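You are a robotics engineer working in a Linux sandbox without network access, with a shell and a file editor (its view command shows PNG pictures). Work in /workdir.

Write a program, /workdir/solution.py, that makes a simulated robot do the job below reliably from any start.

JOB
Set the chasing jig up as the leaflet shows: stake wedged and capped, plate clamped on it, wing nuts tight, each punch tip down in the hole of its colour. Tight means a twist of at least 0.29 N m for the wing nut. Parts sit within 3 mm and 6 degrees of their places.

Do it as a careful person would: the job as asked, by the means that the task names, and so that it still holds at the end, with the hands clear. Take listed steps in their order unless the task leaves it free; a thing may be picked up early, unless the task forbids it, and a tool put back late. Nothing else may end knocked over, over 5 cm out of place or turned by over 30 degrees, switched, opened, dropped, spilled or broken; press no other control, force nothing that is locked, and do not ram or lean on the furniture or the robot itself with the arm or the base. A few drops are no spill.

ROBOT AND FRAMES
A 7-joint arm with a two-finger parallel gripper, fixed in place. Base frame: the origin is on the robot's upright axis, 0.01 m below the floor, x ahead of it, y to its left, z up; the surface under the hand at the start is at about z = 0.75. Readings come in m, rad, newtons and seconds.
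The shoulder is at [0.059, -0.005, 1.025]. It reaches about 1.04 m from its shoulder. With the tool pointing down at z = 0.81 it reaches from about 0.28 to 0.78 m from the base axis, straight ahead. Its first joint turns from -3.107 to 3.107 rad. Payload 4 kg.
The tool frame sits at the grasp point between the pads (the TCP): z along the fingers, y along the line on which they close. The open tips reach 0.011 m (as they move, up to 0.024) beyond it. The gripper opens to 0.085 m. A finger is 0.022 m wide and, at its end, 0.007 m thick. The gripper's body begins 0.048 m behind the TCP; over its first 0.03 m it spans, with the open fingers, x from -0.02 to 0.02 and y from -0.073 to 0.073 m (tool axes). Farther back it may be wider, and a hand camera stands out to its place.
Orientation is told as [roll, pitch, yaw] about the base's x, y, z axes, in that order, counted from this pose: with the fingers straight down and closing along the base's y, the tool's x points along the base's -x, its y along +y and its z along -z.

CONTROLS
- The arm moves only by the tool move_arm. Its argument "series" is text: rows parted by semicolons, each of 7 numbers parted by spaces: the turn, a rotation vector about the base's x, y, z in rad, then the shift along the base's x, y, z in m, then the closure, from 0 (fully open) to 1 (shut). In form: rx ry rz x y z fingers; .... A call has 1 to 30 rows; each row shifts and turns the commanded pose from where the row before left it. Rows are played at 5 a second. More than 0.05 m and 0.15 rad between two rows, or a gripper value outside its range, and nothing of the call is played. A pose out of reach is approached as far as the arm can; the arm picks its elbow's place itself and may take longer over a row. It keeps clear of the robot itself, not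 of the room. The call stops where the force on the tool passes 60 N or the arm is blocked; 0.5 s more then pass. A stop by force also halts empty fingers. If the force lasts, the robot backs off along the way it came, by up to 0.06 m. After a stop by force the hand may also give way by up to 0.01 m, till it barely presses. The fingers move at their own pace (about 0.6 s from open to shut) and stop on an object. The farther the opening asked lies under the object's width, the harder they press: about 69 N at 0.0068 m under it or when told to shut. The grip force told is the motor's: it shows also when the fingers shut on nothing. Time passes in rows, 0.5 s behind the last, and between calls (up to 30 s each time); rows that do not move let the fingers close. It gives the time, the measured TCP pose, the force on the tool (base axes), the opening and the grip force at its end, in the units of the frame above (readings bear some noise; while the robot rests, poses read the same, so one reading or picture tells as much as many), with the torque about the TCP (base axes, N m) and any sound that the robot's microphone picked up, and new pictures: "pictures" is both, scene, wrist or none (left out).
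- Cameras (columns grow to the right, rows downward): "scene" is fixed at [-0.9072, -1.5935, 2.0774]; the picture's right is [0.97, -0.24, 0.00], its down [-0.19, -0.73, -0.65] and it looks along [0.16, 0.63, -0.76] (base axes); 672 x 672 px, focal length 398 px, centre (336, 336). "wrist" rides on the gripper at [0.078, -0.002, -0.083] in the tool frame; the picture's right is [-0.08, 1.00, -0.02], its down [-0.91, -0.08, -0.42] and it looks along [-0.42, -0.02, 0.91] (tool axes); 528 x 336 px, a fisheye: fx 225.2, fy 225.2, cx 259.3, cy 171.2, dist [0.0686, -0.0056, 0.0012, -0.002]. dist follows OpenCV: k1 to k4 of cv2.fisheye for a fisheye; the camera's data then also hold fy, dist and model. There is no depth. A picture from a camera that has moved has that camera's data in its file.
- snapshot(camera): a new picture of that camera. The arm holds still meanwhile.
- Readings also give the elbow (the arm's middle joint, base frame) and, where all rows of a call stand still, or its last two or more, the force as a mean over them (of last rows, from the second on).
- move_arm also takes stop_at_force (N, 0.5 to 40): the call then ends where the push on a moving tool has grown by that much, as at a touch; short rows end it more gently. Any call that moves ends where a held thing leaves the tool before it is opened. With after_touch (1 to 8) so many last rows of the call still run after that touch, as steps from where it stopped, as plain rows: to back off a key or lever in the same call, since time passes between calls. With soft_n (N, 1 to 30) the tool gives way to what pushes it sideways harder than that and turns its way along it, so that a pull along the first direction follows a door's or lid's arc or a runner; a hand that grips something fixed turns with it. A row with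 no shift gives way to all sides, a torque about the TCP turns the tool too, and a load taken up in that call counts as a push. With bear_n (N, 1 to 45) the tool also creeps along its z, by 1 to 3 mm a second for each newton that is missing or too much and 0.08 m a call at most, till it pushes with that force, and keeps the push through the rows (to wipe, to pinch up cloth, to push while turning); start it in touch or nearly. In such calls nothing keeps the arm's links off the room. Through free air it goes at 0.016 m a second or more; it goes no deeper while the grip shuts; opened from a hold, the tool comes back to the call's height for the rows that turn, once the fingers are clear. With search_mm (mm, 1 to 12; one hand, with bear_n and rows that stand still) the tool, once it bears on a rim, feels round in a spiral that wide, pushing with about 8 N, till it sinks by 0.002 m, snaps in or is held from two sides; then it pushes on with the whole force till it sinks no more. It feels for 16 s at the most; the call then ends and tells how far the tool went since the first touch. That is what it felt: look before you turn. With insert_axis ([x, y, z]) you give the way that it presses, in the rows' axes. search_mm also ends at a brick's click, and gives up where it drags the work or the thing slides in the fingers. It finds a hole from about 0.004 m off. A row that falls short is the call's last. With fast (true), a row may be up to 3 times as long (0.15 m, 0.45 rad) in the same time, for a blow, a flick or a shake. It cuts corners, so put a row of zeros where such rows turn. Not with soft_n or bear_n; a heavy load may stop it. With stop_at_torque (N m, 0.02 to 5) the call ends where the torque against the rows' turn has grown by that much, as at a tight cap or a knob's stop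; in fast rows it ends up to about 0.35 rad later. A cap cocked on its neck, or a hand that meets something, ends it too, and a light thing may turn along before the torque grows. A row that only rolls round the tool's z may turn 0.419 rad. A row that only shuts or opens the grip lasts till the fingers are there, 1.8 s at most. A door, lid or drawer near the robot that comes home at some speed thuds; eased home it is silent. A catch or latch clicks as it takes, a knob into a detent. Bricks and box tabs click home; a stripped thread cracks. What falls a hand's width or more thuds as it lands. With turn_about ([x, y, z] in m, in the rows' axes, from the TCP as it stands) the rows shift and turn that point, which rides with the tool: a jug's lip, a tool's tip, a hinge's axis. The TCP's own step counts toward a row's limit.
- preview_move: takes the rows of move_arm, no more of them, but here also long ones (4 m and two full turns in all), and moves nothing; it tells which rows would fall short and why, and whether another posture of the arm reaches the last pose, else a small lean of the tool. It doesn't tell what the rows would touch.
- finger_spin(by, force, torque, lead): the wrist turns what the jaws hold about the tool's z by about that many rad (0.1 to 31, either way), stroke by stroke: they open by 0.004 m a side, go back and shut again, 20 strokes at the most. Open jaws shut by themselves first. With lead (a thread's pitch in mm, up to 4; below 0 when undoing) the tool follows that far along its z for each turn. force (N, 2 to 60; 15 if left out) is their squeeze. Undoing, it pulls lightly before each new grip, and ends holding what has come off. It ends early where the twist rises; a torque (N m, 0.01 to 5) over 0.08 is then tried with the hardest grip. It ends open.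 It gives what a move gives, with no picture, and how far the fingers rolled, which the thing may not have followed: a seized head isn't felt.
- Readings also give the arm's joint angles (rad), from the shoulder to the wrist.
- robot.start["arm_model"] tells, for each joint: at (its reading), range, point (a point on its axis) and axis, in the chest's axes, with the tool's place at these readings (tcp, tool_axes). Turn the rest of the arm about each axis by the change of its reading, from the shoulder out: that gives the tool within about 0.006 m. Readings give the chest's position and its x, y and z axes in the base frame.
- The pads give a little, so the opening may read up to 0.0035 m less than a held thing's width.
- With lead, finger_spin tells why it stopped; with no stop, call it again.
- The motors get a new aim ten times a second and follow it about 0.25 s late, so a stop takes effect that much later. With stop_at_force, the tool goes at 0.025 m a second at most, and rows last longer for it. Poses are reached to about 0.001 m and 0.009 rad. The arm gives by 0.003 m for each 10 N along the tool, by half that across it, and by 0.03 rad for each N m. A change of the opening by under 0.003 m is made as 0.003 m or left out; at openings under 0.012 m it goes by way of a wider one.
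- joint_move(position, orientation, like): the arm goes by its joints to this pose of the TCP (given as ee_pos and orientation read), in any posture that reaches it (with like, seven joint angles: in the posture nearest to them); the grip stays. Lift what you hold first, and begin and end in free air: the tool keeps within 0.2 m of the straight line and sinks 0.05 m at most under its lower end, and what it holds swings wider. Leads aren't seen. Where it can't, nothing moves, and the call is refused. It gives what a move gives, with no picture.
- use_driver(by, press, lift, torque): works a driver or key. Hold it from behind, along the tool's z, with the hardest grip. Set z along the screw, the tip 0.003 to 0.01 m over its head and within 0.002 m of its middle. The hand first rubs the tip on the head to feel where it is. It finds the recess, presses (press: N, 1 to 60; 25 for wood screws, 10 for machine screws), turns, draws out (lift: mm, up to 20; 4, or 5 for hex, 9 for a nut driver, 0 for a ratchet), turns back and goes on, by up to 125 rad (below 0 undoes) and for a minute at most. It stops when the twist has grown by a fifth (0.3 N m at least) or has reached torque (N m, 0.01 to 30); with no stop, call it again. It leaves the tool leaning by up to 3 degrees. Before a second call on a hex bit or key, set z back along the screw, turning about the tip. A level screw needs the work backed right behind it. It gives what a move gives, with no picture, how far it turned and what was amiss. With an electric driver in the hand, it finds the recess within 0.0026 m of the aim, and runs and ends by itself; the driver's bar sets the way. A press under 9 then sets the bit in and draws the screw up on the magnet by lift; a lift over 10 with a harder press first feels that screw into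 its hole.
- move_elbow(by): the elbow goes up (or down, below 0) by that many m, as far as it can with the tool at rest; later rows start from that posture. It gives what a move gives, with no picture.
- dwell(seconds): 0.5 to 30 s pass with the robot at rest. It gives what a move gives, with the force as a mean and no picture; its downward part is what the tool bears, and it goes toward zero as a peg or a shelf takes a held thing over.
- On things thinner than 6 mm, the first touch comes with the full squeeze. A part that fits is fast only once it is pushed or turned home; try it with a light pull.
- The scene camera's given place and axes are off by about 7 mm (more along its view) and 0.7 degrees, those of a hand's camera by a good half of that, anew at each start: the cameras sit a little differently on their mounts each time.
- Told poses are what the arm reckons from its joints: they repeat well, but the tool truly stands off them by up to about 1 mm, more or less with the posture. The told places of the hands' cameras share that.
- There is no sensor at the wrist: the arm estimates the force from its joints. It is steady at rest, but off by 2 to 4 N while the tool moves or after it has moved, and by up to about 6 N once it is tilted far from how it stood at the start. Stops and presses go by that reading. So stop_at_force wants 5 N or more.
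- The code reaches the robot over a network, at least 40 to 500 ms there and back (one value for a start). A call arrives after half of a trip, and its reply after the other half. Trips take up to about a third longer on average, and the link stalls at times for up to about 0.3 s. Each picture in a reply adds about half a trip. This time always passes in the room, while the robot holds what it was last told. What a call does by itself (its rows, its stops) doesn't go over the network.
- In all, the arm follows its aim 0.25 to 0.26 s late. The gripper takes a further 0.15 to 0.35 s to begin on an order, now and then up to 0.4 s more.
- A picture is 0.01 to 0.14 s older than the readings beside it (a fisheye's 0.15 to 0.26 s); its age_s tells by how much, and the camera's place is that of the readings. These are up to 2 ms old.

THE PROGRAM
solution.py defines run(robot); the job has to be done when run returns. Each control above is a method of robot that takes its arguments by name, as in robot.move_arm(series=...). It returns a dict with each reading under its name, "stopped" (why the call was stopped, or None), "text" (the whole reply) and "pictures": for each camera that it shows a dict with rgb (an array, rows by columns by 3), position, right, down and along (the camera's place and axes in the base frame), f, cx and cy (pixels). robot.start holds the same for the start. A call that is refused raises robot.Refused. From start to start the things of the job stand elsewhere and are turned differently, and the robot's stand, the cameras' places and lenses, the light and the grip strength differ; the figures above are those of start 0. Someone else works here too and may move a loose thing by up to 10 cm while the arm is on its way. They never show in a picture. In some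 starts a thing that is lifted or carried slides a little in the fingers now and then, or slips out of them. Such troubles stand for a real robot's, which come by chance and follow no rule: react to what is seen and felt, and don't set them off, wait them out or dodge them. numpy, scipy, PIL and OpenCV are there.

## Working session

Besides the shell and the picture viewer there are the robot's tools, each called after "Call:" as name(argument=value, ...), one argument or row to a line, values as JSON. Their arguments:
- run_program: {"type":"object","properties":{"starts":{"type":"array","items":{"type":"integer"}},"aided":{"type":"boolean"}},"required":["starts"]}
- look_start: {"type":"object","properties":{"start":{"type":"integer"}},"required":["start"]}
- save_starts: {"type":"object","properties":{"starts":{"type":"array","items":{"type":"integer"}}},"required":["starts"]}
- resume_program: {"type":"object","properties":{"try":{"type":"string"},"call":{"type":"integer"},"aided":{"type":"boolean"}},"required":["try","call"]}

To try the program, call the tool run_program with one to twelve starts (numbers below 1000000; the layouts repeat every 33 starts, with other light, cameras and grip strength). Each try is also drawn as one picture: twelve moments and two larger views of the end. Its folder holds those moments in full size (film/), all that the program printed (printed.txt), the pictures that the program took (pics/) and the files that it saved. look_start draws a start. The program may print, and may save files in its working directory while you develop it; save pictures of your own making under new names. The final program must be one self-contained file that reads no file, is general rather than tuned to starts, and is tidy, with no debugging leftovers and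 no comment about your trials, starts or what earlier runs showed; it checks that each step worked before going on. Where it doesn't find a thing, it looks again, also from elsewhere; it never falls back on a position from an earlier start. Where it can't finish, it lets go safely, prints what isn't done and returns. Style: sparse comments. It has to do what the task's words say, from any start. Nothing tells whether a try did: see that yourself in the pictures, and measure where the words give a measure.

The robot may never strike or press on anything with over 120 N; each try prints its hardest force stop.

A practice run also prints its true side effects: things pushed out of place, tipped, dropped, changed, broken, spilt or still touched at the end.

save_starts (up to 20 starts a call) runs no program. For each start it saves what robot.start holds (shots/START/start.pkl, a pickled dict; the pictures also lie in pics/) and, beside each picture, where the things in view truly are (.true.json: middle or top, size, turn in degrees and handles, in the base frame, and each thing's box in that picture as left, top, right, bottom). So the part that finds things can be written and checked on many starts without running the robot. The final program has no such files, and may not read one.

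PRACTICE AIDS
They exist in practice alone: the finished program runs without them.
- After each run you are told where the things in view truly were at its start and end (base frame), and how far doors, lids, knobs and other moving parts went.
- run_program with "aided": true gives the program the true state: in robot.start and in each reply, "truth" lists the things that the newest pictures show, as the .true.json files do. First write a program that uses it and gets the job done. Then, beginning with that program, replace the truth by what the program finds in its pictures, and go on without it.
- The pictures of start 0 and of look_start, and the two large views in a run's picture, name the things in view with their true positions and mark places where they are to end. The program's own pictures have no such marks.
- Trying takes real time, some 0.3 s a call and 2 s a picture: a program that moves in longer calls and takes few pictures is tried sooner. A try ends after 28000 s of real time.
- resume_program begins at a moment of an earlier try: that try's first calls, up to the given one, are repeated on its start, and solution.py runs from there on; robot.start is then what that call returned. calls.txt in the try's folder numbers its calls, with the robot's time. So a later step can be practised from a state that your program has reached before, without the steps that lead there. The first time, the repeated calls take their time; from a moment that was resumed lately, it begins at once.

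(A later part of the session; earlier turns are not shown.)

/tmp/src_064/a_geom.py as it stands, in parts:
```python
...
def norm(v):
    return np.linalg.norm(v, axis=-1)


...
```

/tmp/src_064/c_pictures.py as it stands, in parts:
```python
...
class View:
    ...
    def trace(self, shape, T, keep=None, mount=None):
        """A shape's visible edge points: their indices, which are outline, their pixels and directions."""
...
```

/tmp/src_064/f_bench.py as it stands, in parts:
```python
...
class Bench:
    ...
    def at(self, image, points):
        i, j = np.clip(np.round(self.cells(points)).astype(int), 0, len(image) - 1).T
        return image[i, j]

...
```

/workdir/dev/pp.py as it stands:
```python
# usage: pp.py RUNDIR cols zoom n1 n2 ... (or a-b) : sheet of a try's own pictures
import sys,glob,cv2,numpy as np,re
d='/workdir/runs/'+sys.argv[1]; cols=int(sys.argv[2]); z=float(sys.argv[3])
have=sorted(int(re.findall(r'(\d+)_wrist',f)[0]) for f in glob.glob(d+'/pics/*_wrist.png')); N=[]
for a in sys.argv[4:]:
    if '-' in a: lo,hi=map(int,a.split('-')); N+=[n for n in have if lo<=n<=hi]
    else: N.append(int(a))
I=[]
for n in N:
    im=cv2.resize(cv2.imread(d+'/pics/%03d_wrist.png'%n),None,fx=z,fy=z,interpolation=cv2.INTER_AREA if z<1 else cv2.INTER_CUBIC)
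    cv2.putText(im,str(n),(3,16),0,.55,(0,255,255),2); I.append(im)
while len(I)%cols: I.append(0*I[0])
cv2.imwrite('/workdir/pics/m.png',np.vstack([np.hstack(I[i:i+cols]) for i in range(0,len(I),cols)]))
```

View /workdir/pics/m.png

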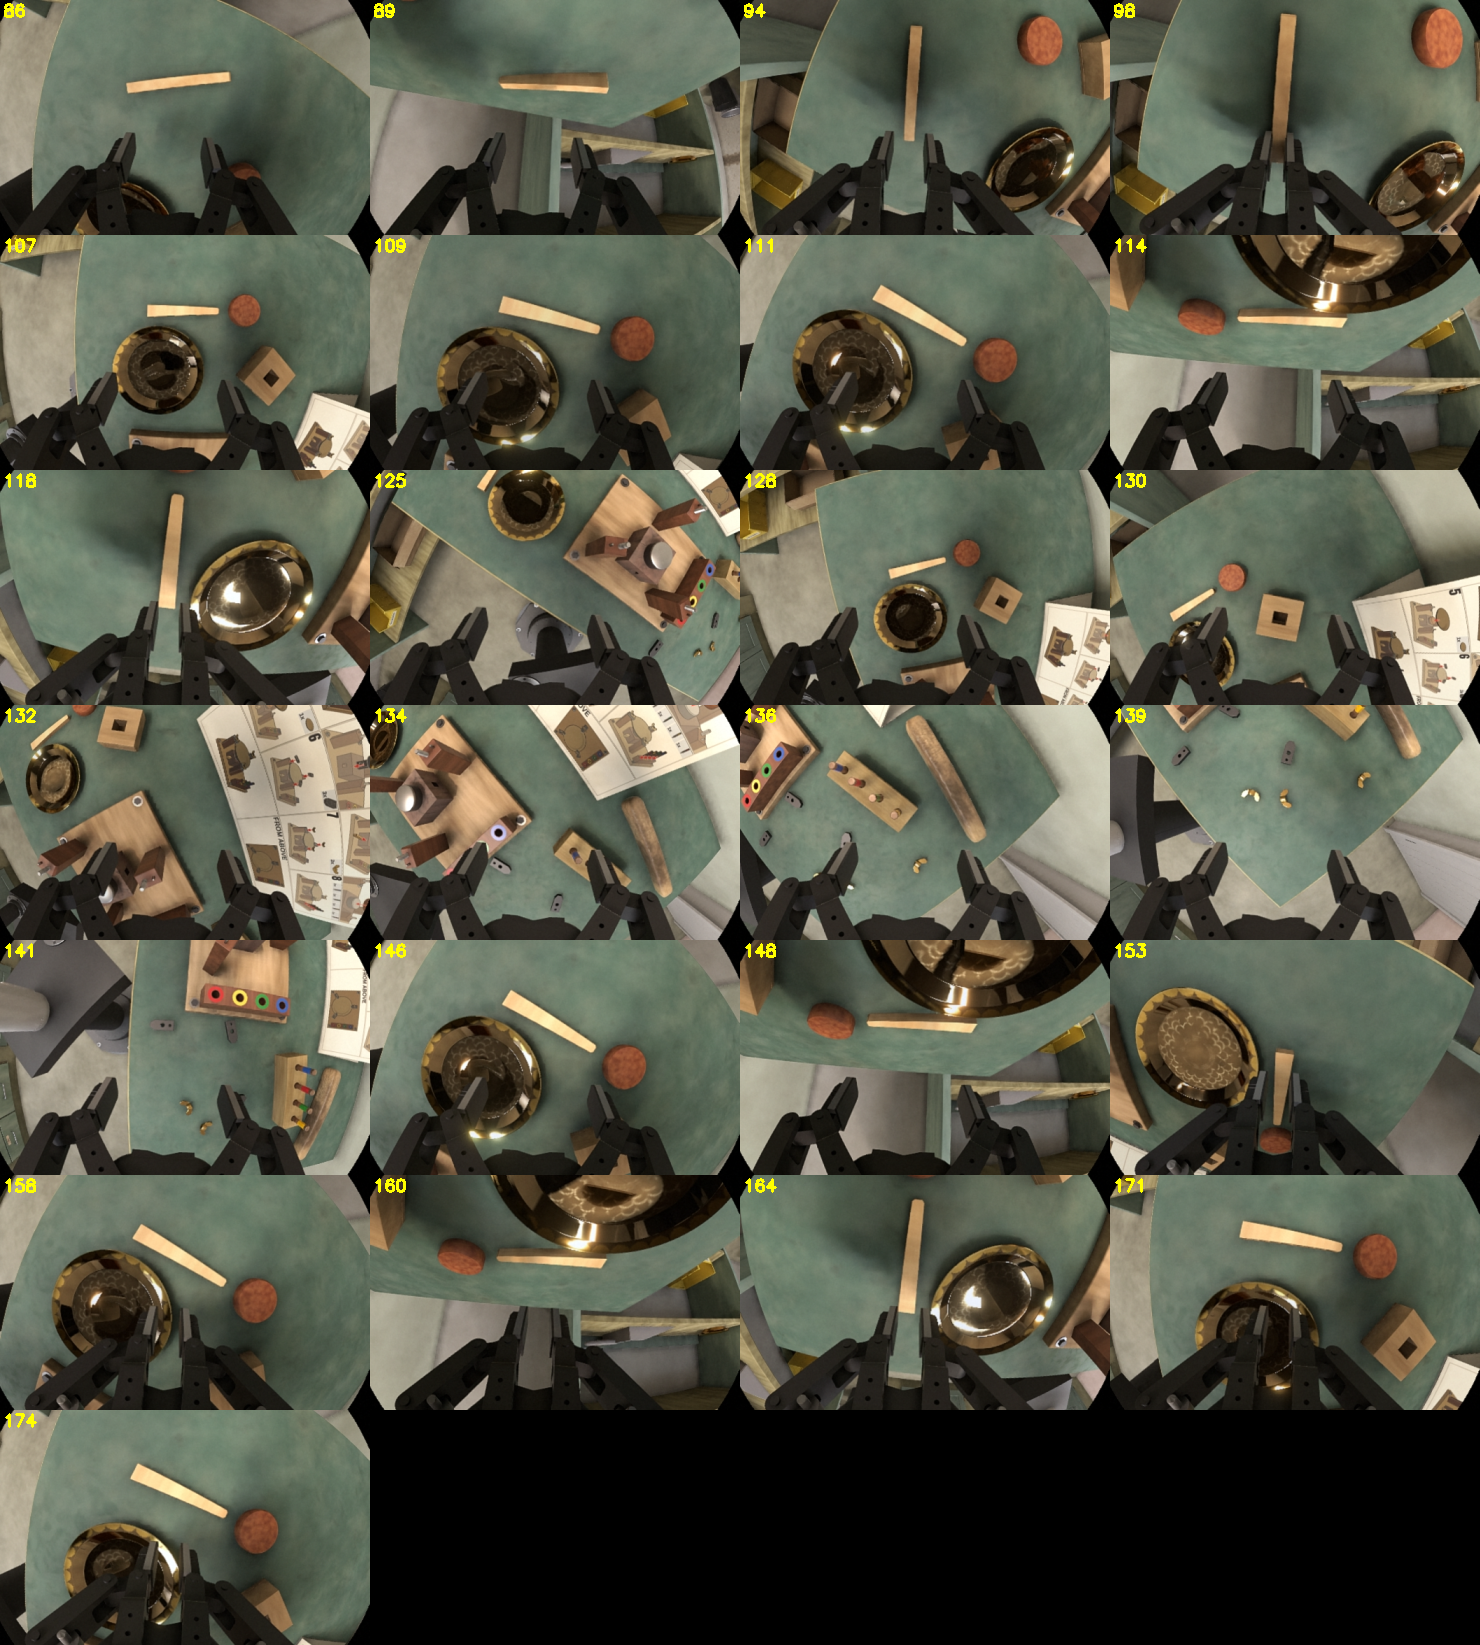

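```bash
cd /workdir && for s in 3065 3066 3067; do echo $s; ls runs/066_start$s/pics | grep wrist.png | tr '\n' ' ' | sed 's/_wrist.png//g'; echo; done; python3 dev/pp.py 066_start3066 4 0.7 83-175
```

```text
3065
000 003 006 009 011 014 016 019 022 024 027 029 032 034 037 040 042 048 053 058 065 069 079 086 090 093 099 103 114 131 136 141 144 153 160 164 168 188 200 203 210 215 223 229 234 238 241 250 255 258 263 271 277 281 285 289 297 304 308 310 316 319 327 333 335 339 345 354 362 366 370 378 387 392 466 470 475 481 484 492 498 502 506 514 521 526 596 600 602 606 609 618 624 628 632 638 640 642 646 649 651 655 657 659 661 663 665 667 669 672 675 678 680 682 685 688 690 692 698 701 703 707 709 711 713 715 717 719 721 725 728 731 733 735 740 743 745 747 751 754 756 758 761 765 773 778 782 
3066
000 003 006 009 011 014 016 019 022 024 027 029 032 035 037 040 042 047 052 055 061 064 074 081 086 089 094 098 107 109 111 114 118 125 128 130 132 134 136 139 141 146 148 153 158 160 164 171 174 176 182 189 191 194 196 198 200 202 204 208 210 214 221 223 228 235 237 243 251 253 259 
3067
000 003 006 009 011 014 016 019 022 024 027 029 032 035 037 040 043 046 051 056 062 065 073 081 085 087 092 096 107 124 130 133 138 147 153 158 161 163 165 169 176 178 181 195 200 205 210 212 216 221 223 225 227 229 231 236 239 244 250 255 258 263 267 269 272 274 276 278 282 284 288 294 298 300 304 309 311 313 315 317 319 323 325 327 329 331 333 335 337 340 342 344 346 348 350 352 354 357 359 361 363 367 369 371 373 377 379 381 383 386 388 390 392 396 398 401 403 405 407 409 411 
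```

View /workdir/pics/m.png

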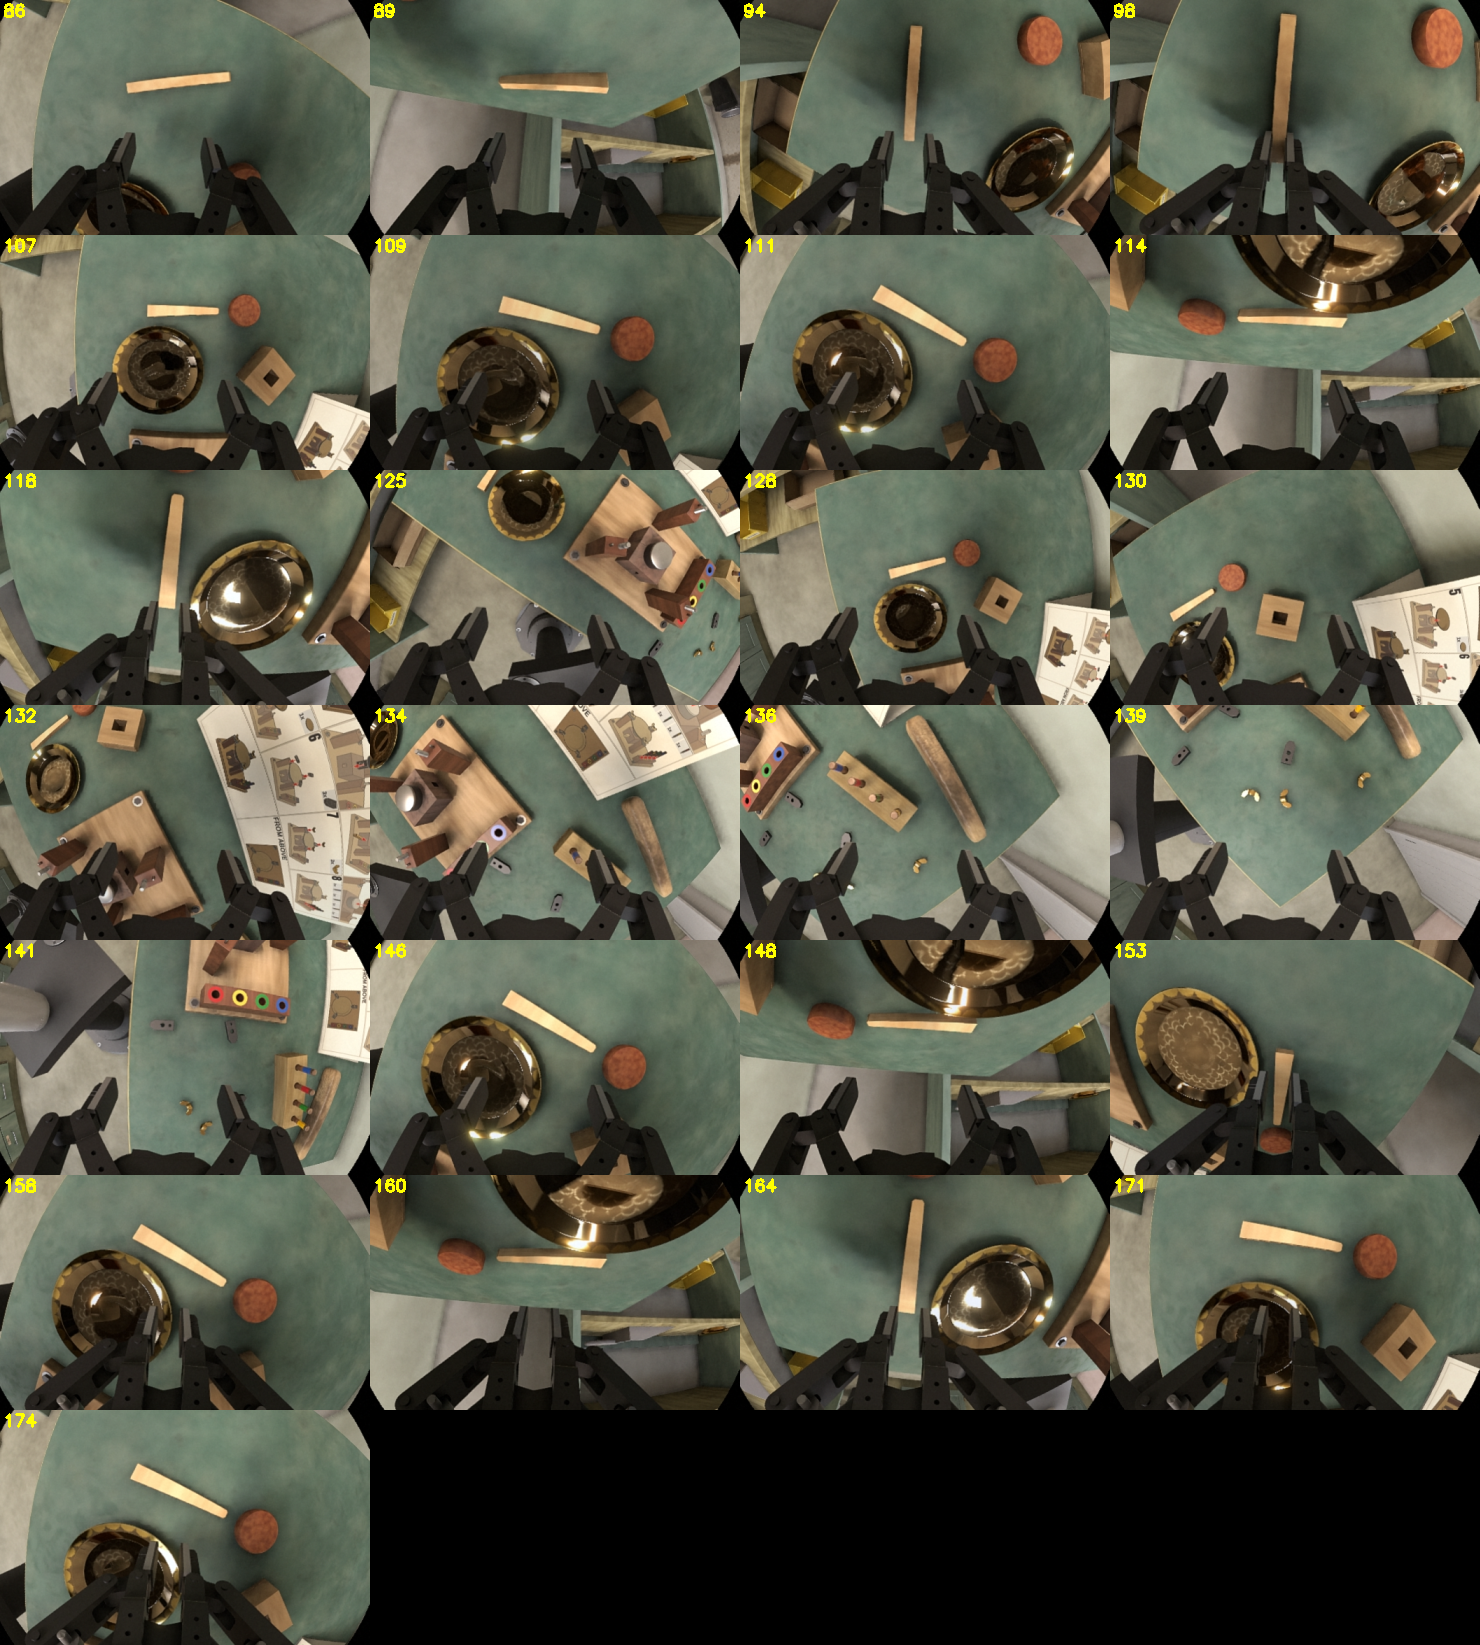

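```bash
cd /workdir && python3 dev/pp.py 066_start3067 4 0.7 158-263; cp pics/m.png pics/m2.png; python3 dev/pp.py 066_start3065 4 0.7 596-672
```

```text
(no output)
```

View /workdir/pics/m2.png

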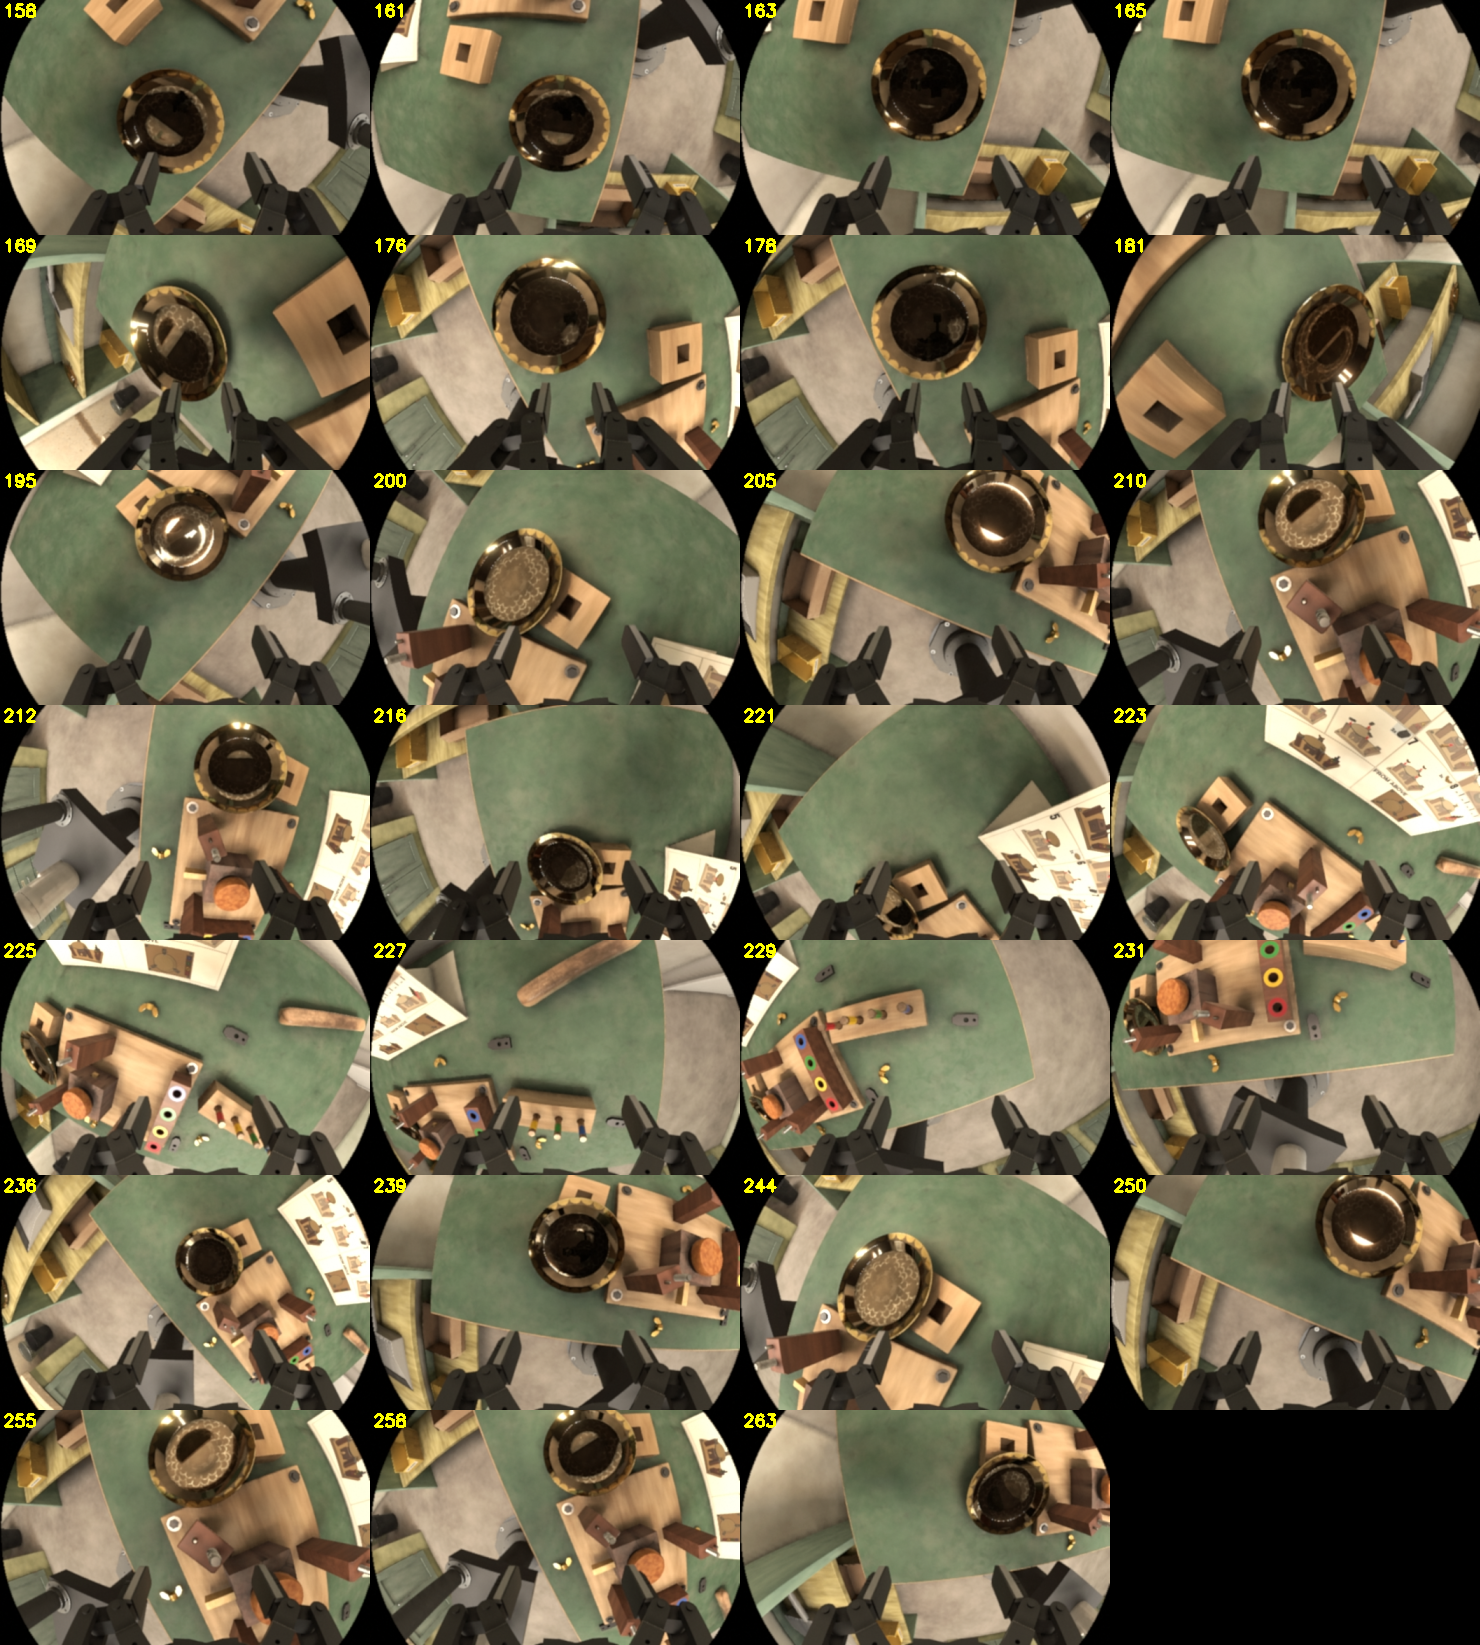

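View /workdir/pics/m.png

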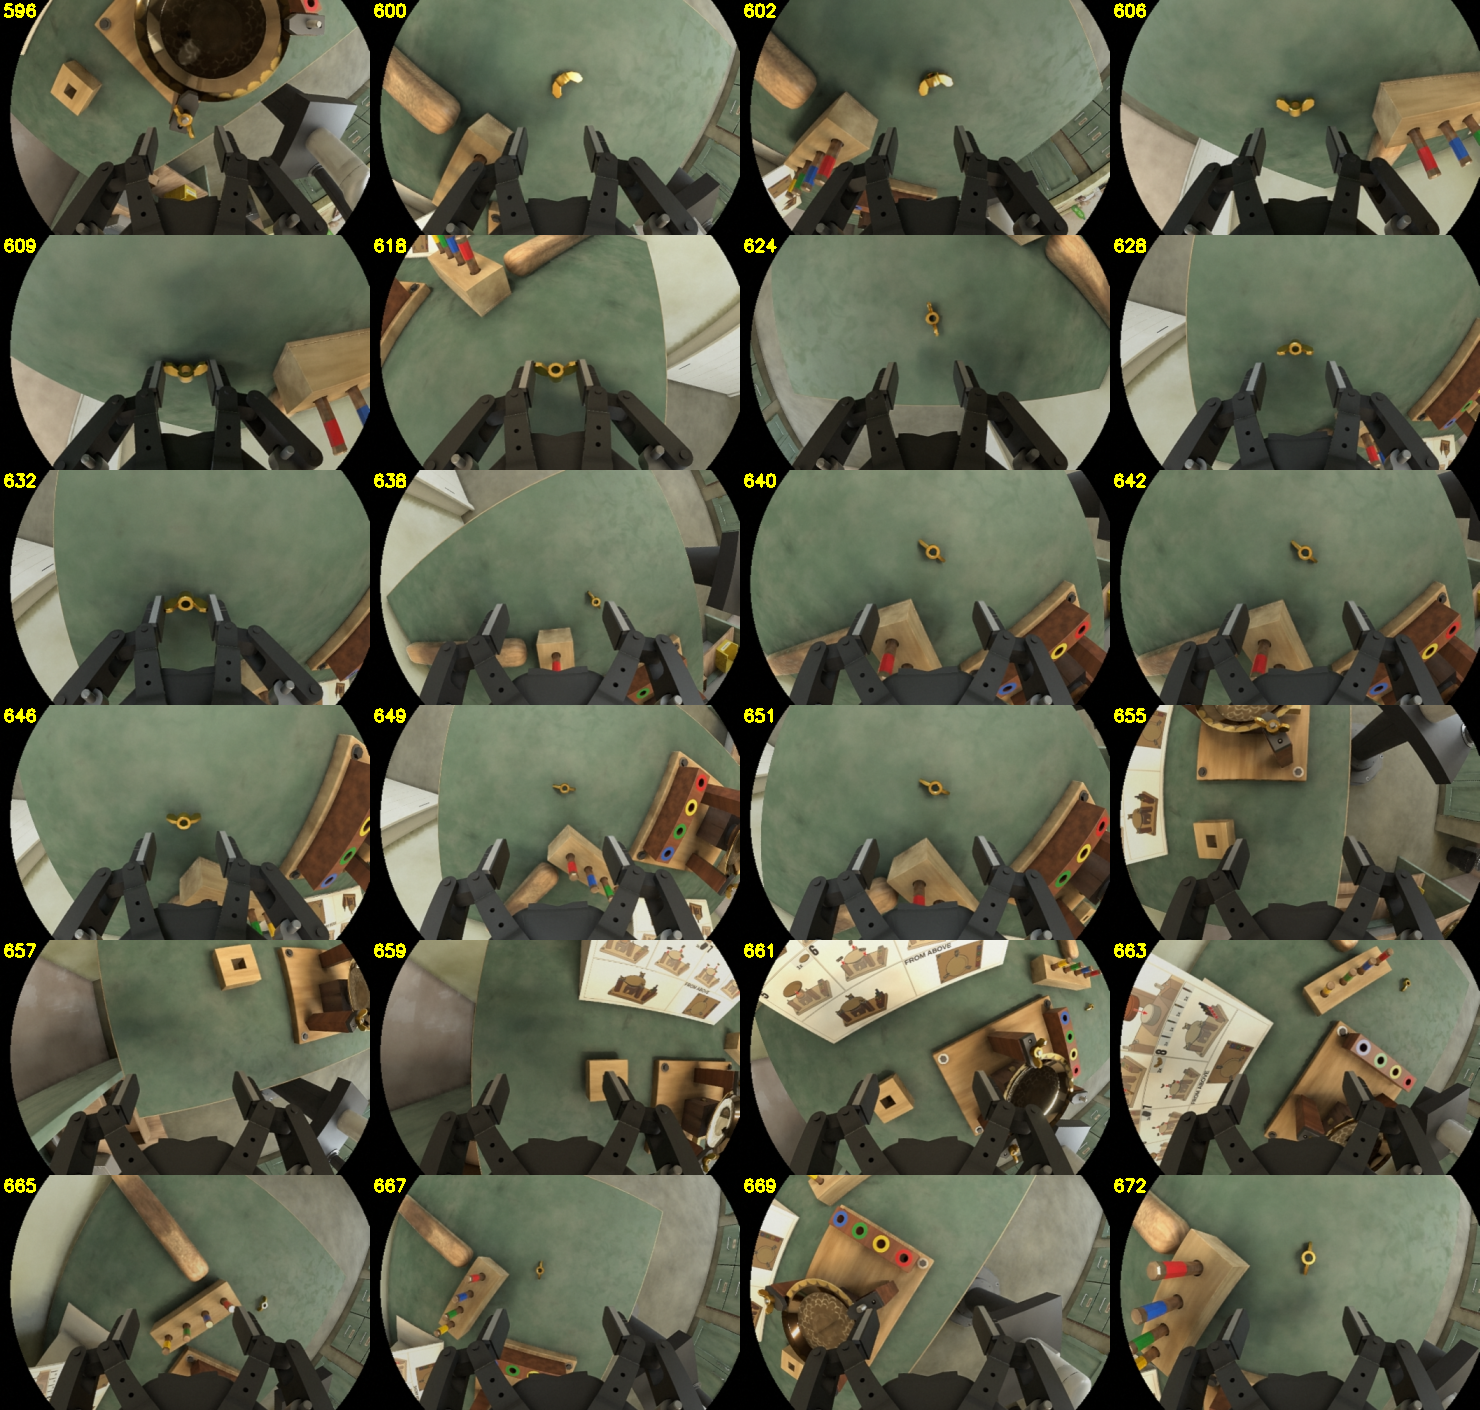

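```bash
cd /workdir; cat dev/drops.py; python3 dev/drops.py 55 | cut -c1-220 | tail -70
```

```text
import re,glob,sys,collections
C=collections.defaultdict(list)
for d in sorted(glob.glob('/workdir/runs/*')):
    if int(d.split('/')[-1][:3])<int(sys.argv[1]): continue
    try: L=open(d+'/log.txt').read().splitlines()
    except: continue
    rest=None
    for i,l in enumerate(L):
        m=re.search(r'(slant|sighted).* rest (\S+)',l)
        if m: rest=m.group(2)
        m=re.search(r'gripped (.*?) (-?[\d.]+) ([\d.]+) lean (\d+)',l)
        if m and float(m.group(2))>-3.6:
            nxt=[]
            for x in L[i+1:i+9]:
                if 'gripped' in x or '=====' in x: break
                nxt.append(x)
            nxt=' '.join(nxt); touch='touch' in L[i-1]
            key=(m.group(1),'touch' if touch else ('lying' if m.group(1)=='wing nut' and rest and not rest.startswith('0') else ''))
            C[key].append('DROPPED' in nxt)
            if touch or 'DROPPED' in nxt: print(d[14:],key,rest,m.groups()[1:],L[i-1][6:30] if touch else '','DROP' if 'DROPPED' in nxt else '')
        if 'SLID' in l and 'punch' not in L[i-1]: print('    ',d[14:],L[i-1][:125],l[13:40])
for k,v in C.items(): print(k,sum(v),len(v))
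     063_start3022 [241] reseat dog 1.05 1.52 [ 0.2  0.1 -2.8] [-0.   4.7  0.1]  gap 0.1  
063_start3022 ('wing nut', 'lying') 90/0 ('0.1', '29.7', '0')  DROP
063_start3023 ('wing nut', 'touch') 90/-16 ('0.9', '43.6', '60') touch -1.1 [-2.1  1.9  3 
     063_start3024 [584] reseat dog 0.94 1.43 [ 0.1  1.1 -2. ] [ 0.   4.1 -0.1]  gap 0.1  
063_start3024 ('wing nut', 'touch') 90/-17 ('1.2', '38.8', '10') touch -1.7 [-1.6 -0.8  1 
063_start3024 ('wing nut', 'lying') 90/0 ('0.2', '38.6', '30')  DROP
063_start3024 ('wing nut', 'touch') 90/16 ('1.1', '39.0', '0') touch -1.9 [-2.5 -0.3  1 
     063_start3025 [57] reseat stake 0.99 1.79 [ 0.9  0.1 -5.1] [0.  0.4 0. ]  gap 0.0 
     063_start3025 [122] reseat wedge 1.49 1.82 [ 0.1 -0.1 -4. ] [-0.  -3.7  0.2]  gap 0.0  
     063_start3026 [80] reseat wedge 1.43 1.71 [ 0.1 -0.8 -3.8] [ 0.  -3.   0.4]  gap -0.2 
063_start3026 ('wing nut', 'touch') 90/17 ('1.2', '79.1', '0') touch -1.4 [-0.8 -1.7  1 
063_start3026 ('wing nut', 'touch') 90/-16 ('1.2', '74.1', '60') touch -1.4 [-0.4 -1.   1 
063_start3026 ('wing nut', 'touch') 90/-16 ('1.0', '78.6', '50') touch -1.5 [-0.7 -0.3  3 
063_start3026 ('wing nut', 'touch') 90/17 ('1.3', '78.6', '10') touch -1.8 [-0.7 -0.6  1 
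063_start3026 ('punch', '') 0/0 ('0.2', '78.4', '0')  DROP
063_start3027 ('wing nut', 'touch') 90/17 ('1.4', '95.4', '60') touch -1.2 [-1.8  1.7  2 
063_start3029 ('wing nut', 'touch') 90/17 ('1.7', '56.0', '1') touch -1.9 [ 0.3  1.3 -0 
063_start3029 ('wing nut', 'touch') 90/17 ('1.2', '55.6', '50') touch -2.0 [-1.  -0.1  1 
063_start3030 ('stake', '') 0/0 ('0.1', '47.1', '30')  DROP
063_start3030 ('wing nut', 'lying') 90/-1 ('0.0', '46.7', '60')  DROP
063_start3030 ('wing nut', 'touch') 90/-18 ('1.1', '47.4', '50') touch -1.2 [1.2 2.4 3.3] 
063_start3031 ('stake', '') 0/0 ('-0.0', '35.1', '10')  DROP
063_start3031 ('stake', '') 76/90 ('2.3', '35.6', '20')  DROP
063_start3031 ('wedge', '') 0/0 ('0.3', '35.9', '20')  DROP
     063_start3031 [336] reseat dog 0.56 1.45 [-0.1 -0.1 -5.3] [-0.  -2.8  0. ]  gap 0.1  
063_start3032 ('wing nut', 'touch') 90/17 ('1.3', '94.6', '10') touch -1.4 [0.4 1.1 1.4] 
064_start3034 ('wing nut', 'touch') 90/17 ('1.0', '79.0', '50') touch -2.0 [-1.9  0.4  0 
     064_start3035 [203] reseat dog 1.31 1.61 [-0.4 -0.  -2.9] [-0.   1.4 -0. ]  gap 0.0  
064_start3035 ('wing nut', 'touch') 90/-16 ('1.0', '78.8', '50') touch -0.7 [-0.7 -1.5 -0 
     064_start3037 [108] reseat wedge 1.39 1.73 [ 0.2 -0.4 -6.2] [ 0.  -0.9  0.2]  gap 0.1  
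     064_start3037 [203] reseat dog 1.22 1.6 [ 0.2 -0.1 -2.2] [0.  2.3 0. ]  gap -0.3  
064_start3037 ('wing nut', 'lying') 90/-1 ('0.1', '91.4', '0')  DROP
064_start3039 ('wing nut', 'touch') 90/16 ('1.4', '51.6', '50') touch -1.8 [-0.4 -0.8  2 
064_start3040 ('stake', '') 0/0 ('-0.5', '52.5', '0')  DROP
     064_start3040 [127] reseat wedge 1.4 1.61 [-0.2 -0.3 -3.5] [ 0.1 -3.4  0.1]  gap 0.0  
064_start3040 ('dog', '') 0/0 ('0.0', '52.9', '0')  DROP
064_start3040 ('wing nut', 'touch') 90/-17 ('0.8', '52.9', '50') touch -1.1 [0.8 1.  1.3] 
064_start3040 ('wing nut', 'touch') 90/17 ('1.3', '52.6', '0') touch -1.6 [ 0.7  0.  -0 
064_start3040 ('wing nut', 'touch') 90/16 ('0.7', '52.9', '10') touch -1.5 [ 1.  -0.5  1 
064_start3040 ('wing nut', 'lying') 90/0 ('-0.1', '52.4', '20')  DROP
064_start3041 ('wing nut', 'touch') 90/16 ('1.1', '38.1', '10') touch -1.4 [-1.5 -1.1  4 
064_start3043 ('wing nut', 'touch') 90/17 ('1.2', '43.7', '50') touch -1.4 [0.4 0.4 1.7] 
064_start3057 ('wing nut', 'touch') 90/-17 ('1.1', '66.8', '50') touch -2.8 [5.9 1.8 3. ] 
065_start3044 ('wing nut', 'touch') 90/-17 ('0.9', '58.0', '10') touch -1.0 [-1.2 -0.4  3 
065_start3045 ('wing nut', 'touch') 90/-17 ('1.4', '58.7', '0') touch -1.6 [0.  2.8 2.1] 
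065_start3046 ('wing nut', 'touch') 90/-17 ('1.3', '62.1', '60') touch -1.0 [-0.5  1.9  2 
065_start3047 ('plate', '') 0/0 ('2.3', '36.7', '48')  DROP
065_start3047 ('dog', '') 0/0 ('-0.0', '37.7', '0')  DROP
     065_start3047 [345] reseat wing nut 0.89 1.2 [ 0.8 -1.7 -2.6] [-0.  -9.4  0.1]  gap 0.4  
065_start3047 ('wing nut', 'touch') 90/-17 ('1.2', '38.1', '10') touch -1.2 [ 1.  -0.5  2 
065_start3047 ('punch', '') 0/0 ('1.0', '37.6', '0')  DROP
065_start3048 ('wing nut', 'touch') 90/17 ('1.1', '45.9', '60') touch -2.2 [-2.5  1.6  1 
065_start3050 ('wing nut', 'touch') 90/-17 ('1.0', '35.0', '0') touch -1.5 [0.8 0.2 0.7] 
065_start3050 ('wing nut', 'touch') 90/-16 ('1.3', '34.7', '60') touch -1.2 [ 0.1 -3.2  2 
065_start3052 ('wing nut', 'touch') 90/-17 ('1.3', '94.9', '10') touch -1.8 [ 0.2 -0.5  0 
065_start3052 ('wing nut', 'touch') 90/17 ('1.2', '95.0', '0') touch -2.1 [-0.6  1.   0 
     065_start3053 [253] reseat dog 1.28 1.62 [-0.4  0.4 -3.1] [-0.   2.4  0. ]  gap 0.1  
065_start3053 ('wing nut', 'touch') 90/17 ('1.0', '34.5', '10') touch -1.5 [ 0.4 -1.2  0 
065_start3055 ('wing nut', 'touch') 90/17 ('1.3', '52.4', '10') touch -2.0 [0.2 0.8 1.9] 
065_start3055 ('wing nut', 'touch') 90/17 ('1.2', '51.7', '10') touch -1.8 [0.3 0.1 3.5] DROP
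065_start3055 ('wing nut', 'touch') 90/-15 ('1.0', '51.5', '50') touch -2.2 [0.8 3.8 2.2] 
('dog', '') 5 196
('punch', '') 3 215
('stake', '') 5 71
('wedge', '') 1 81
('cap', '') 0 56
('plate', '') 2 61
('wing nut', 'lying') 9 165
('wing nut', '') 0 166
('wing nut', 'touch') 6 56
```

```bash
cd /workdir && df -h . | tail -1; du -sh runs; ls runs | cut -c1-3 | sort | uniq -c | tr '\n' ' '; ls dev; cat dev/util.py; cat dev/rep.py
```

```text
/dev/vda        252G   14G   68G  18% /
13G	runs
      1 003       1 004       1 005       1 006       1 007       1 008       1 009       1 010       1 011       1 012       2 013      12 014       2 015       1 016       1 017       1 019       1 020       4 021       1 022       1 023       1 024       1 025       1 026       1 027       1 028       4 029       2 030       1 031       1 032       1 033       1 034       1 035       6 036       1 037       1 038       8 039       8 045       1 046       1 047      11 048       1 049      12 050       1 051       1 052       1 053      12 054       1 055       1 056       1 057       1 058      11 059       1 060      11 061       1 062      11 063      12 064      12 065      12 066 R0.pkl
R1.pkl
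base0.py
bench_0.pkl
bench_11.pkl
bench_13.pkl
bench_16.pkl
bench_18.pkl
bench_19.pkl
bench_2.pkl
bench_21.pkl
bench_24.pkl
bench_26.pkl
bench_27.pkl
bench_6.pkl
bench_7.pkl
bench_8.pkl
cases.py
d.sh
drops.py
e1.py
e10.py
e11.py
e12.py
e2.py
e3.py
e4.py
e5.py
e6.py
e7.py
e8.py
e9.py
easel.py
ecommon.py
ends.py
exp.sh
final.sh
final_066.py
fitjig.py
fitjig2.py
fitjig3.py
fitparts.py
hooks.py
hts.py
j4.pkl
leaffit.py
lg.sh
lowc.py
lowp.py
mock.py
mont.py
monte.py
monte2.py
moved.py
o.py
o2.py
ov.py
param.py
plantest.py
pp.py
rep.py
res.sh
show.py
src_v0
st.py
stock.py
sum.sh
tab2.py
tilts.py
tq.py
tr.sh
tri.py
util.py
import sys,glob,pickle,functools,time,json
for f in sorted(glob.glob('/workdir/src/[a-y]_*.py')): exec(compile(open(f).read(),f,'exec'))
np.set_printoptions(precision=4,suppress=True,linewidth=160)
def tool_of(d): return pose(d['ee_pos'],Rotation.from_euler('xyz',d['orientation']).as_matrix()@TOOL_DOWN)
def told(w):
    u,_,vt=np.linalg.svd(np.array([w['right'],w['down'],w['along']]).T); return pose(w['position'],u@vt)
def oldview(f,start,mount,gap=0.085):
    st=pickle.load(open(f'/workdir/shots/{start}/start.pkl','rb'))
    X=inv(told(st['pictures']['wrist']))@tool_of(st)
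    w=pickle.load(open(f,'rb'))['pictures']['wrist']
    return View(w,told(w)@X,gap,mount)
def overlay(v,items,z=2,crop=None,mask=False,gain=1):
    im=np.clip(v.rgb*gain,0,255).astype(np.uint8)
    x0=y0=0
    if crop is not None:
        c,h=crop; c=v.project(c); x0=int(np.clip(c[0]-h,0,528-2*h)); y0=int(np.clip(c[1]-h,0,336-2*h)); im=im[y0:y0+2*h,x0:x0+2*h]
    im=cv2.resize(im,None,fx=z,fy=z,interpolation=cv2.INTER_CUBIC)
    for sh,T,s in items:
        i,_=sh.visible(apply(inv(T),v.eye)/s)
        for u in v.project(apply(T,sh.points[i]*s)):
            cv2.circle(im,tuple(np.round(((u-[x0,y0]+.5)*z-.5)*8).astype(int)),7,(0,255,255),-1,cv2.LINE_AA,3)
    if mask:
        cs,_=cv2.findContours((v.clear>0).astype(np.uint8),cv2.RETR_LIST,cv2.CHAIN_APPROX_NONE)
        cv2.polylines(im,[((c-[x0,y0]+.5)*z).astype(np.int32) for c in cs],True,(255,0,255))
    return np.ascontiguousarray(im[::-1,::-1])
def sheet(ims,cols,name='m',labels=None):
    ims=[np.ascontiguousarray(i) for i in ims]
    if labels:
        for i,l in zip(ims,labels): cv2.putText(i,str(l),(3,13),0,0.45,(255,255,0),1)
    while len(ims)%cols: ims.append(ims[0]*0)
    cv2.imwrite(f'/workdir/pics/{name}.png',np.vstack([np.hstack(ims[i:i+cols]) for i in range(0,len(ims),cols)])[:,:,::-1])
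def loadview(f,mount=None):
    d=pickle.load(open(f,'rb')); w=d['w']; w['rgb']=cv2.imdecode(w['png'],1)
    o=mount or Optics()
    if mount is None: o.mount=d['mount']; o.green=d.get('green',o.green)
    v=View(w,d['tool'],d['gap'],o); v.truth=d['truth']; v.n=int(f[-8:-4]); return v
def lastrun(k=1): return sorted(glob.glob('/workdir/runs/*'),key=lambda s:int(s.split('/')[-1].split('_')[0]))[-k]
def rundir(n):
    n=str(n).split('_'); return glob.glob('/workdir/runs/%03d_start%s'%(int(n[0]),n[1] if len(n)>1 else '*'))[0]
def ortho(v,T,half,px=400,grid=5,gain=1):
    g=(np.arange(px)-px/2+.5)/px*2*half
    X,Y=np.meshgrid(g,-g); P=apply(T,np.stack([X,Y,0*X],-1)*MM)
    im=np.clip(cv2.remap(v.rgb,v.project(P).astype(np.float32),None,cv2.INTER_CUBIC)*gain,0,255).astype(np.uint8)
    if grid:
      for x in np.arange(-(half//grid)*grid,half,grid):
        for y in np.arange(-(half//grid)*grid,half,grid):
            cv2.circle(im,(int(px/2+x*px/2/half),int(px/2-y*px/2/half)),2 if x==0 or y==0 else 1,(255,0,255) if x==0 or y==0 else (0,255,255),-1)
    return im
def alltruth(V,start=None):
    T={}
    L=[t for v in V for t in v.truth or []]
    if start is not None and start<33:
        for c in ('scene','wrist'): L+=json.load(open(f'/workdir/shots/{start}/pics/000_{c}.true.json'))['things']
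    for t in L: T[(t['name'],round(t['centre'][0],2),round(t['centre'][1],2))]=t
    return list(T.values())
def survey_run(r):
    mount=Optics(); V=[loadview(f,mount) for f in sorted(glob.glob(rundir(r)+'/v*.pkl'))]; JIG.resize(1)
    F=max([Fit(JIG.shape,[V[0]],sized_pose,g,[.02,.02,.003,.1,.1],[8,6,4,3]) for g in jig_guesses(V[0],.745)],key=lambda f:f.quality)
    F=Fit(JIG.shape,V,sized_pose,np.r_[F.x,np.zeros(6)],[.01,.01,.02,.05,.05]+[.004]*3+[.007]*3,[10,8,6,4,3,2,2],calibrate=True)
    mount.mount=F.x[5:]
    for v in V: del v.clear
    mount.green=np.median([v.table_colour() for v in V],0)
    for k in KINDS: k.resize(F.x[4])
    return V,flat(F.x[:3],F.x[3]),F.x[4]
TN={'keeper':'keeper','stake':'steel','wedge':'wedge','cap':'cap','plate':'plate','dog':'dog','nut':'nut','wing nut':'nut','stand':'stand','punch stand':'stand','punch':'banded'}
def nearest(TT,kind,p):
    L=[t for t in TT if TN[kind.name] in t['name']]
    if not L: return None,np.ones(3)*9
    t=min(L,key=lambda t:norm(t['centre']-p)); return t,(p-t['centre'])
SURVEYS=['13_0','13_13']+['14_%d'%s for s in (2,6,7,8,11,16,18,19,21,24,26,27)]
def rep(f,*pairs):
    f='/workdir/'+(f if '/' in f else 'src/'+f); s=open(f).read()
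    for a,b in zip(pairs[::2],pairs[1::2]):
        assert s.count(a)==1,(f,s.count(a),a)
        s=s.replace(a,b)
    open(f,'w').write(s)
def cut(f,a,b,new):
    """replace from the start of a up to the start of b (None: the end)"""
    f='/workdir/'+(f if '/' in f else 'src/'+f); s=open(f).read()
    assert s.count(a)==1,(f,s.count(a),a)
    i=s.index(a); j=s.index(b,i+1) if b else len(s)
    open(f,'w').write(s[:i]+new+s[j:])
```

```bash
cd /workdir && cat > dev/lands.py <<'EOF'
import re,glob,sys,numpy as np
seen=set()
for d in sorted(glob.glob('/workdir/runs/*')):
    if int(d.split('/')[-1][:3])<int(sys.argv[1]): continue
    try: L=open(d+'/log.txt').read().splitlines(); T={int(l.split()[0]):l for l in open(d+'/trace.txt') if l[0].isdigit()}
    except: continue
    for i,l in enumerate(L):
        m=re.search(r'\[(\d+)\] DROPPED (.*) at \[(.*)\] from \[(.*)\]',l)
        if not m: continue
        n=int(m.group(1)); at=np.array(m.group(3).split(),float); fr=np.array(m.group(4).split(),float); rest='?'; new=None; lev=''
        for x in L[i+1:]:
            r=re.search(r'(slant|sighted).* rest (\S+) ?(-?\d+)?',x)
            if r: rest=r.group(2); lev=r.group(3) or lev
            if 'gripped' in x and 'TROUBLE' not in x:
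                k=int(x[1:x.index(']')]); new=np.array(eval(re.search(r'ee_pos=(\[.*?\])',T[k]).group(1))); break
            if '=====' in x: break
        print(d[14:].replace('_start',' '),m.group(2).ljust(8),'h %.2f went %.2f'%(at[2],np.linalg.norm(at[:2]-fr)),'->',rest,'lev',lev,'LOST' if new is None else 'off %.2f'%np.linalg.norm(new[:2]-at[:2]))
EOF
python3 dev/lands.py 39 | sort -k3,3 -s
```

```text
050 133 dog      h 0.18 went 0.00 -> 0/0 lev 0 off 0.01
050 137 dog      h 0.17 went 0.00 -> 0/0 lev 0 off 0.01
050 138 dog      h 0.03 went 0.00 -> 0/0 lev 0 off 0.00
054 152 dog      h 0.16 went 0.00 -> 0/0 lev 0 off 0.01
056 152 dog      h 0.05 went 0.01 -> 0/0 lev 0 off 0.02
057 152 dog      h 0.03 went 0.01 -> 90/90 lev 0 off 0.01
059 3000 dog      h 0.02 went 0.00 -> 0/0 lev 0 off 0.01
064 3040 dog      h 0.02 went 0.00 -> 0/0 lev 0 off 0.00
065 3047 dog      h 0.03 went 0.00 -> 0/0 lev 0 off 0.00
054 146 plate    h 0.18 went 0.01 -> 0/0 lev 0 off 0.10
061 3014 plate    h 0.18 went 0.01 -> 0/0 lev 0 off 0.10
065 3047 plate    h 0.18 went 0.01 -> 0/0 lev 0 off 0.11
059 3000 punch    h 0.15 went 0.19 -> 90/0 lev 126 off 0.11
063 3026 punch    h 0.19 went 0.04 -> 90/0 lev 0 off 0.17
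065 3047 punch    h 0.10 went 0.00 -> ? lev  off 0.00
059 3006 stake    h 0.09 went 0.00 -> 0/0 lev 0 off 0.00
063 3030 stake    h 0.15 went 0.00 -> 77/81 lev -1 off 0.06
063 3031 stake    h 0.15 went 0.00 -> 76/90 lev 0 off 0.05
063 3031 stake    h 0.07 went 0.04 -> 0/0 lev 0 off 0.01
064 3040 stake    h 0.21 went 0.02 -> 0/0 lev 0 off 0.01
048 122 wedge    h 0.20 went 0.39 -> 0/0 lev 25 off 0.02
063 3031 wedge    h 0.02 went 0.00 -> 0/0 lev 0 off 0.04
039 100 wing nut h 0.07 went 0.03 -> 90/0 lev 0 off 0.58
039 103 wing nut h 0.05 went 0.08 -> 121/0 lev 0 off 0.04
039 109 wing nut h 0.06 went 0.12 -> 90/18 lev 0 off 0.05
039 109 wing nut h 0.04 went 0.01 -> 0/0 lev 0 off 0.01
048 125 wing nut h 0.09 went 0.03 -> 0/0 lev 0 off 0.04
048 127 wing nut h 0.06 went 0.06 -> 90/1 lev 0 off 0.16
050 136 wing nut h 0.05 went 0.02 -> 90/1 lev 0 off 0.25
050 138 wing nut h 0.04 went 0.01 -> 0/0 lev 0 off 0.04
050 141 wing nut h 0.05 went 0.18 -> 90/1 lev 0 off 0.14
050 143 wing nut h 0.03 went 0.12 -> 121/0 lev 0 off 0.04
054 145 wing nut h 0.04 went 0.11 -> 90/-16 lev 0 off 0.04
059 3003 wing nut h 0.05 went 0.03 -> 0/0 lev 0 off 0.02
059 3005 wing nut h 0.14 went 0.31 -> 90/16 lev 0 off 0.08
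059 3005 wing nut h 0.06 went 0.01 -> 0/0 lev 0 off 0.06
059 3007 wing nut h 0.08 went 0.01 -> 0/0 lev 0 off 0.07
059 3008 wing nut h 0.05 went 0.07 -> 90/-16 lev 0 off 0.06
059 3008 wing nut h 0.02 went 0.01 -> 90/-16 lev 0 off 0.00
059 3008 wing nut h 0.18 went 0.05 -> 0/0 lev 24 LOST
061 3016 wing nut h 0.02 went 0.01 -> 90/-1 lev 0 off 0.17
061 3019 wing nut h 0.20 went 0.44 -> 90/17 lev 0 off 0.12
063 3022 wing nut h 0.03 went 0.22 -> 0/0 lev 0 off 0.01
063 3024 wing nut h 0.05 went 0.01 -> 90/16 lev 0 off 0.03
063 3030 wing nut h 0.06 went 0.01 -> 90/-18 lev 0 off 0.05
064 3037 wing nut h 0.18 went 0.56 -> 90/1 lev 0 off 0.57
064 3040 wing nut h 0.36 went 0.10 -> 90/-17 lev 131 LOST
065 3055 wing nut h 0.06 went 0.01 -> 90/-15 lev 0 off 0.07
```

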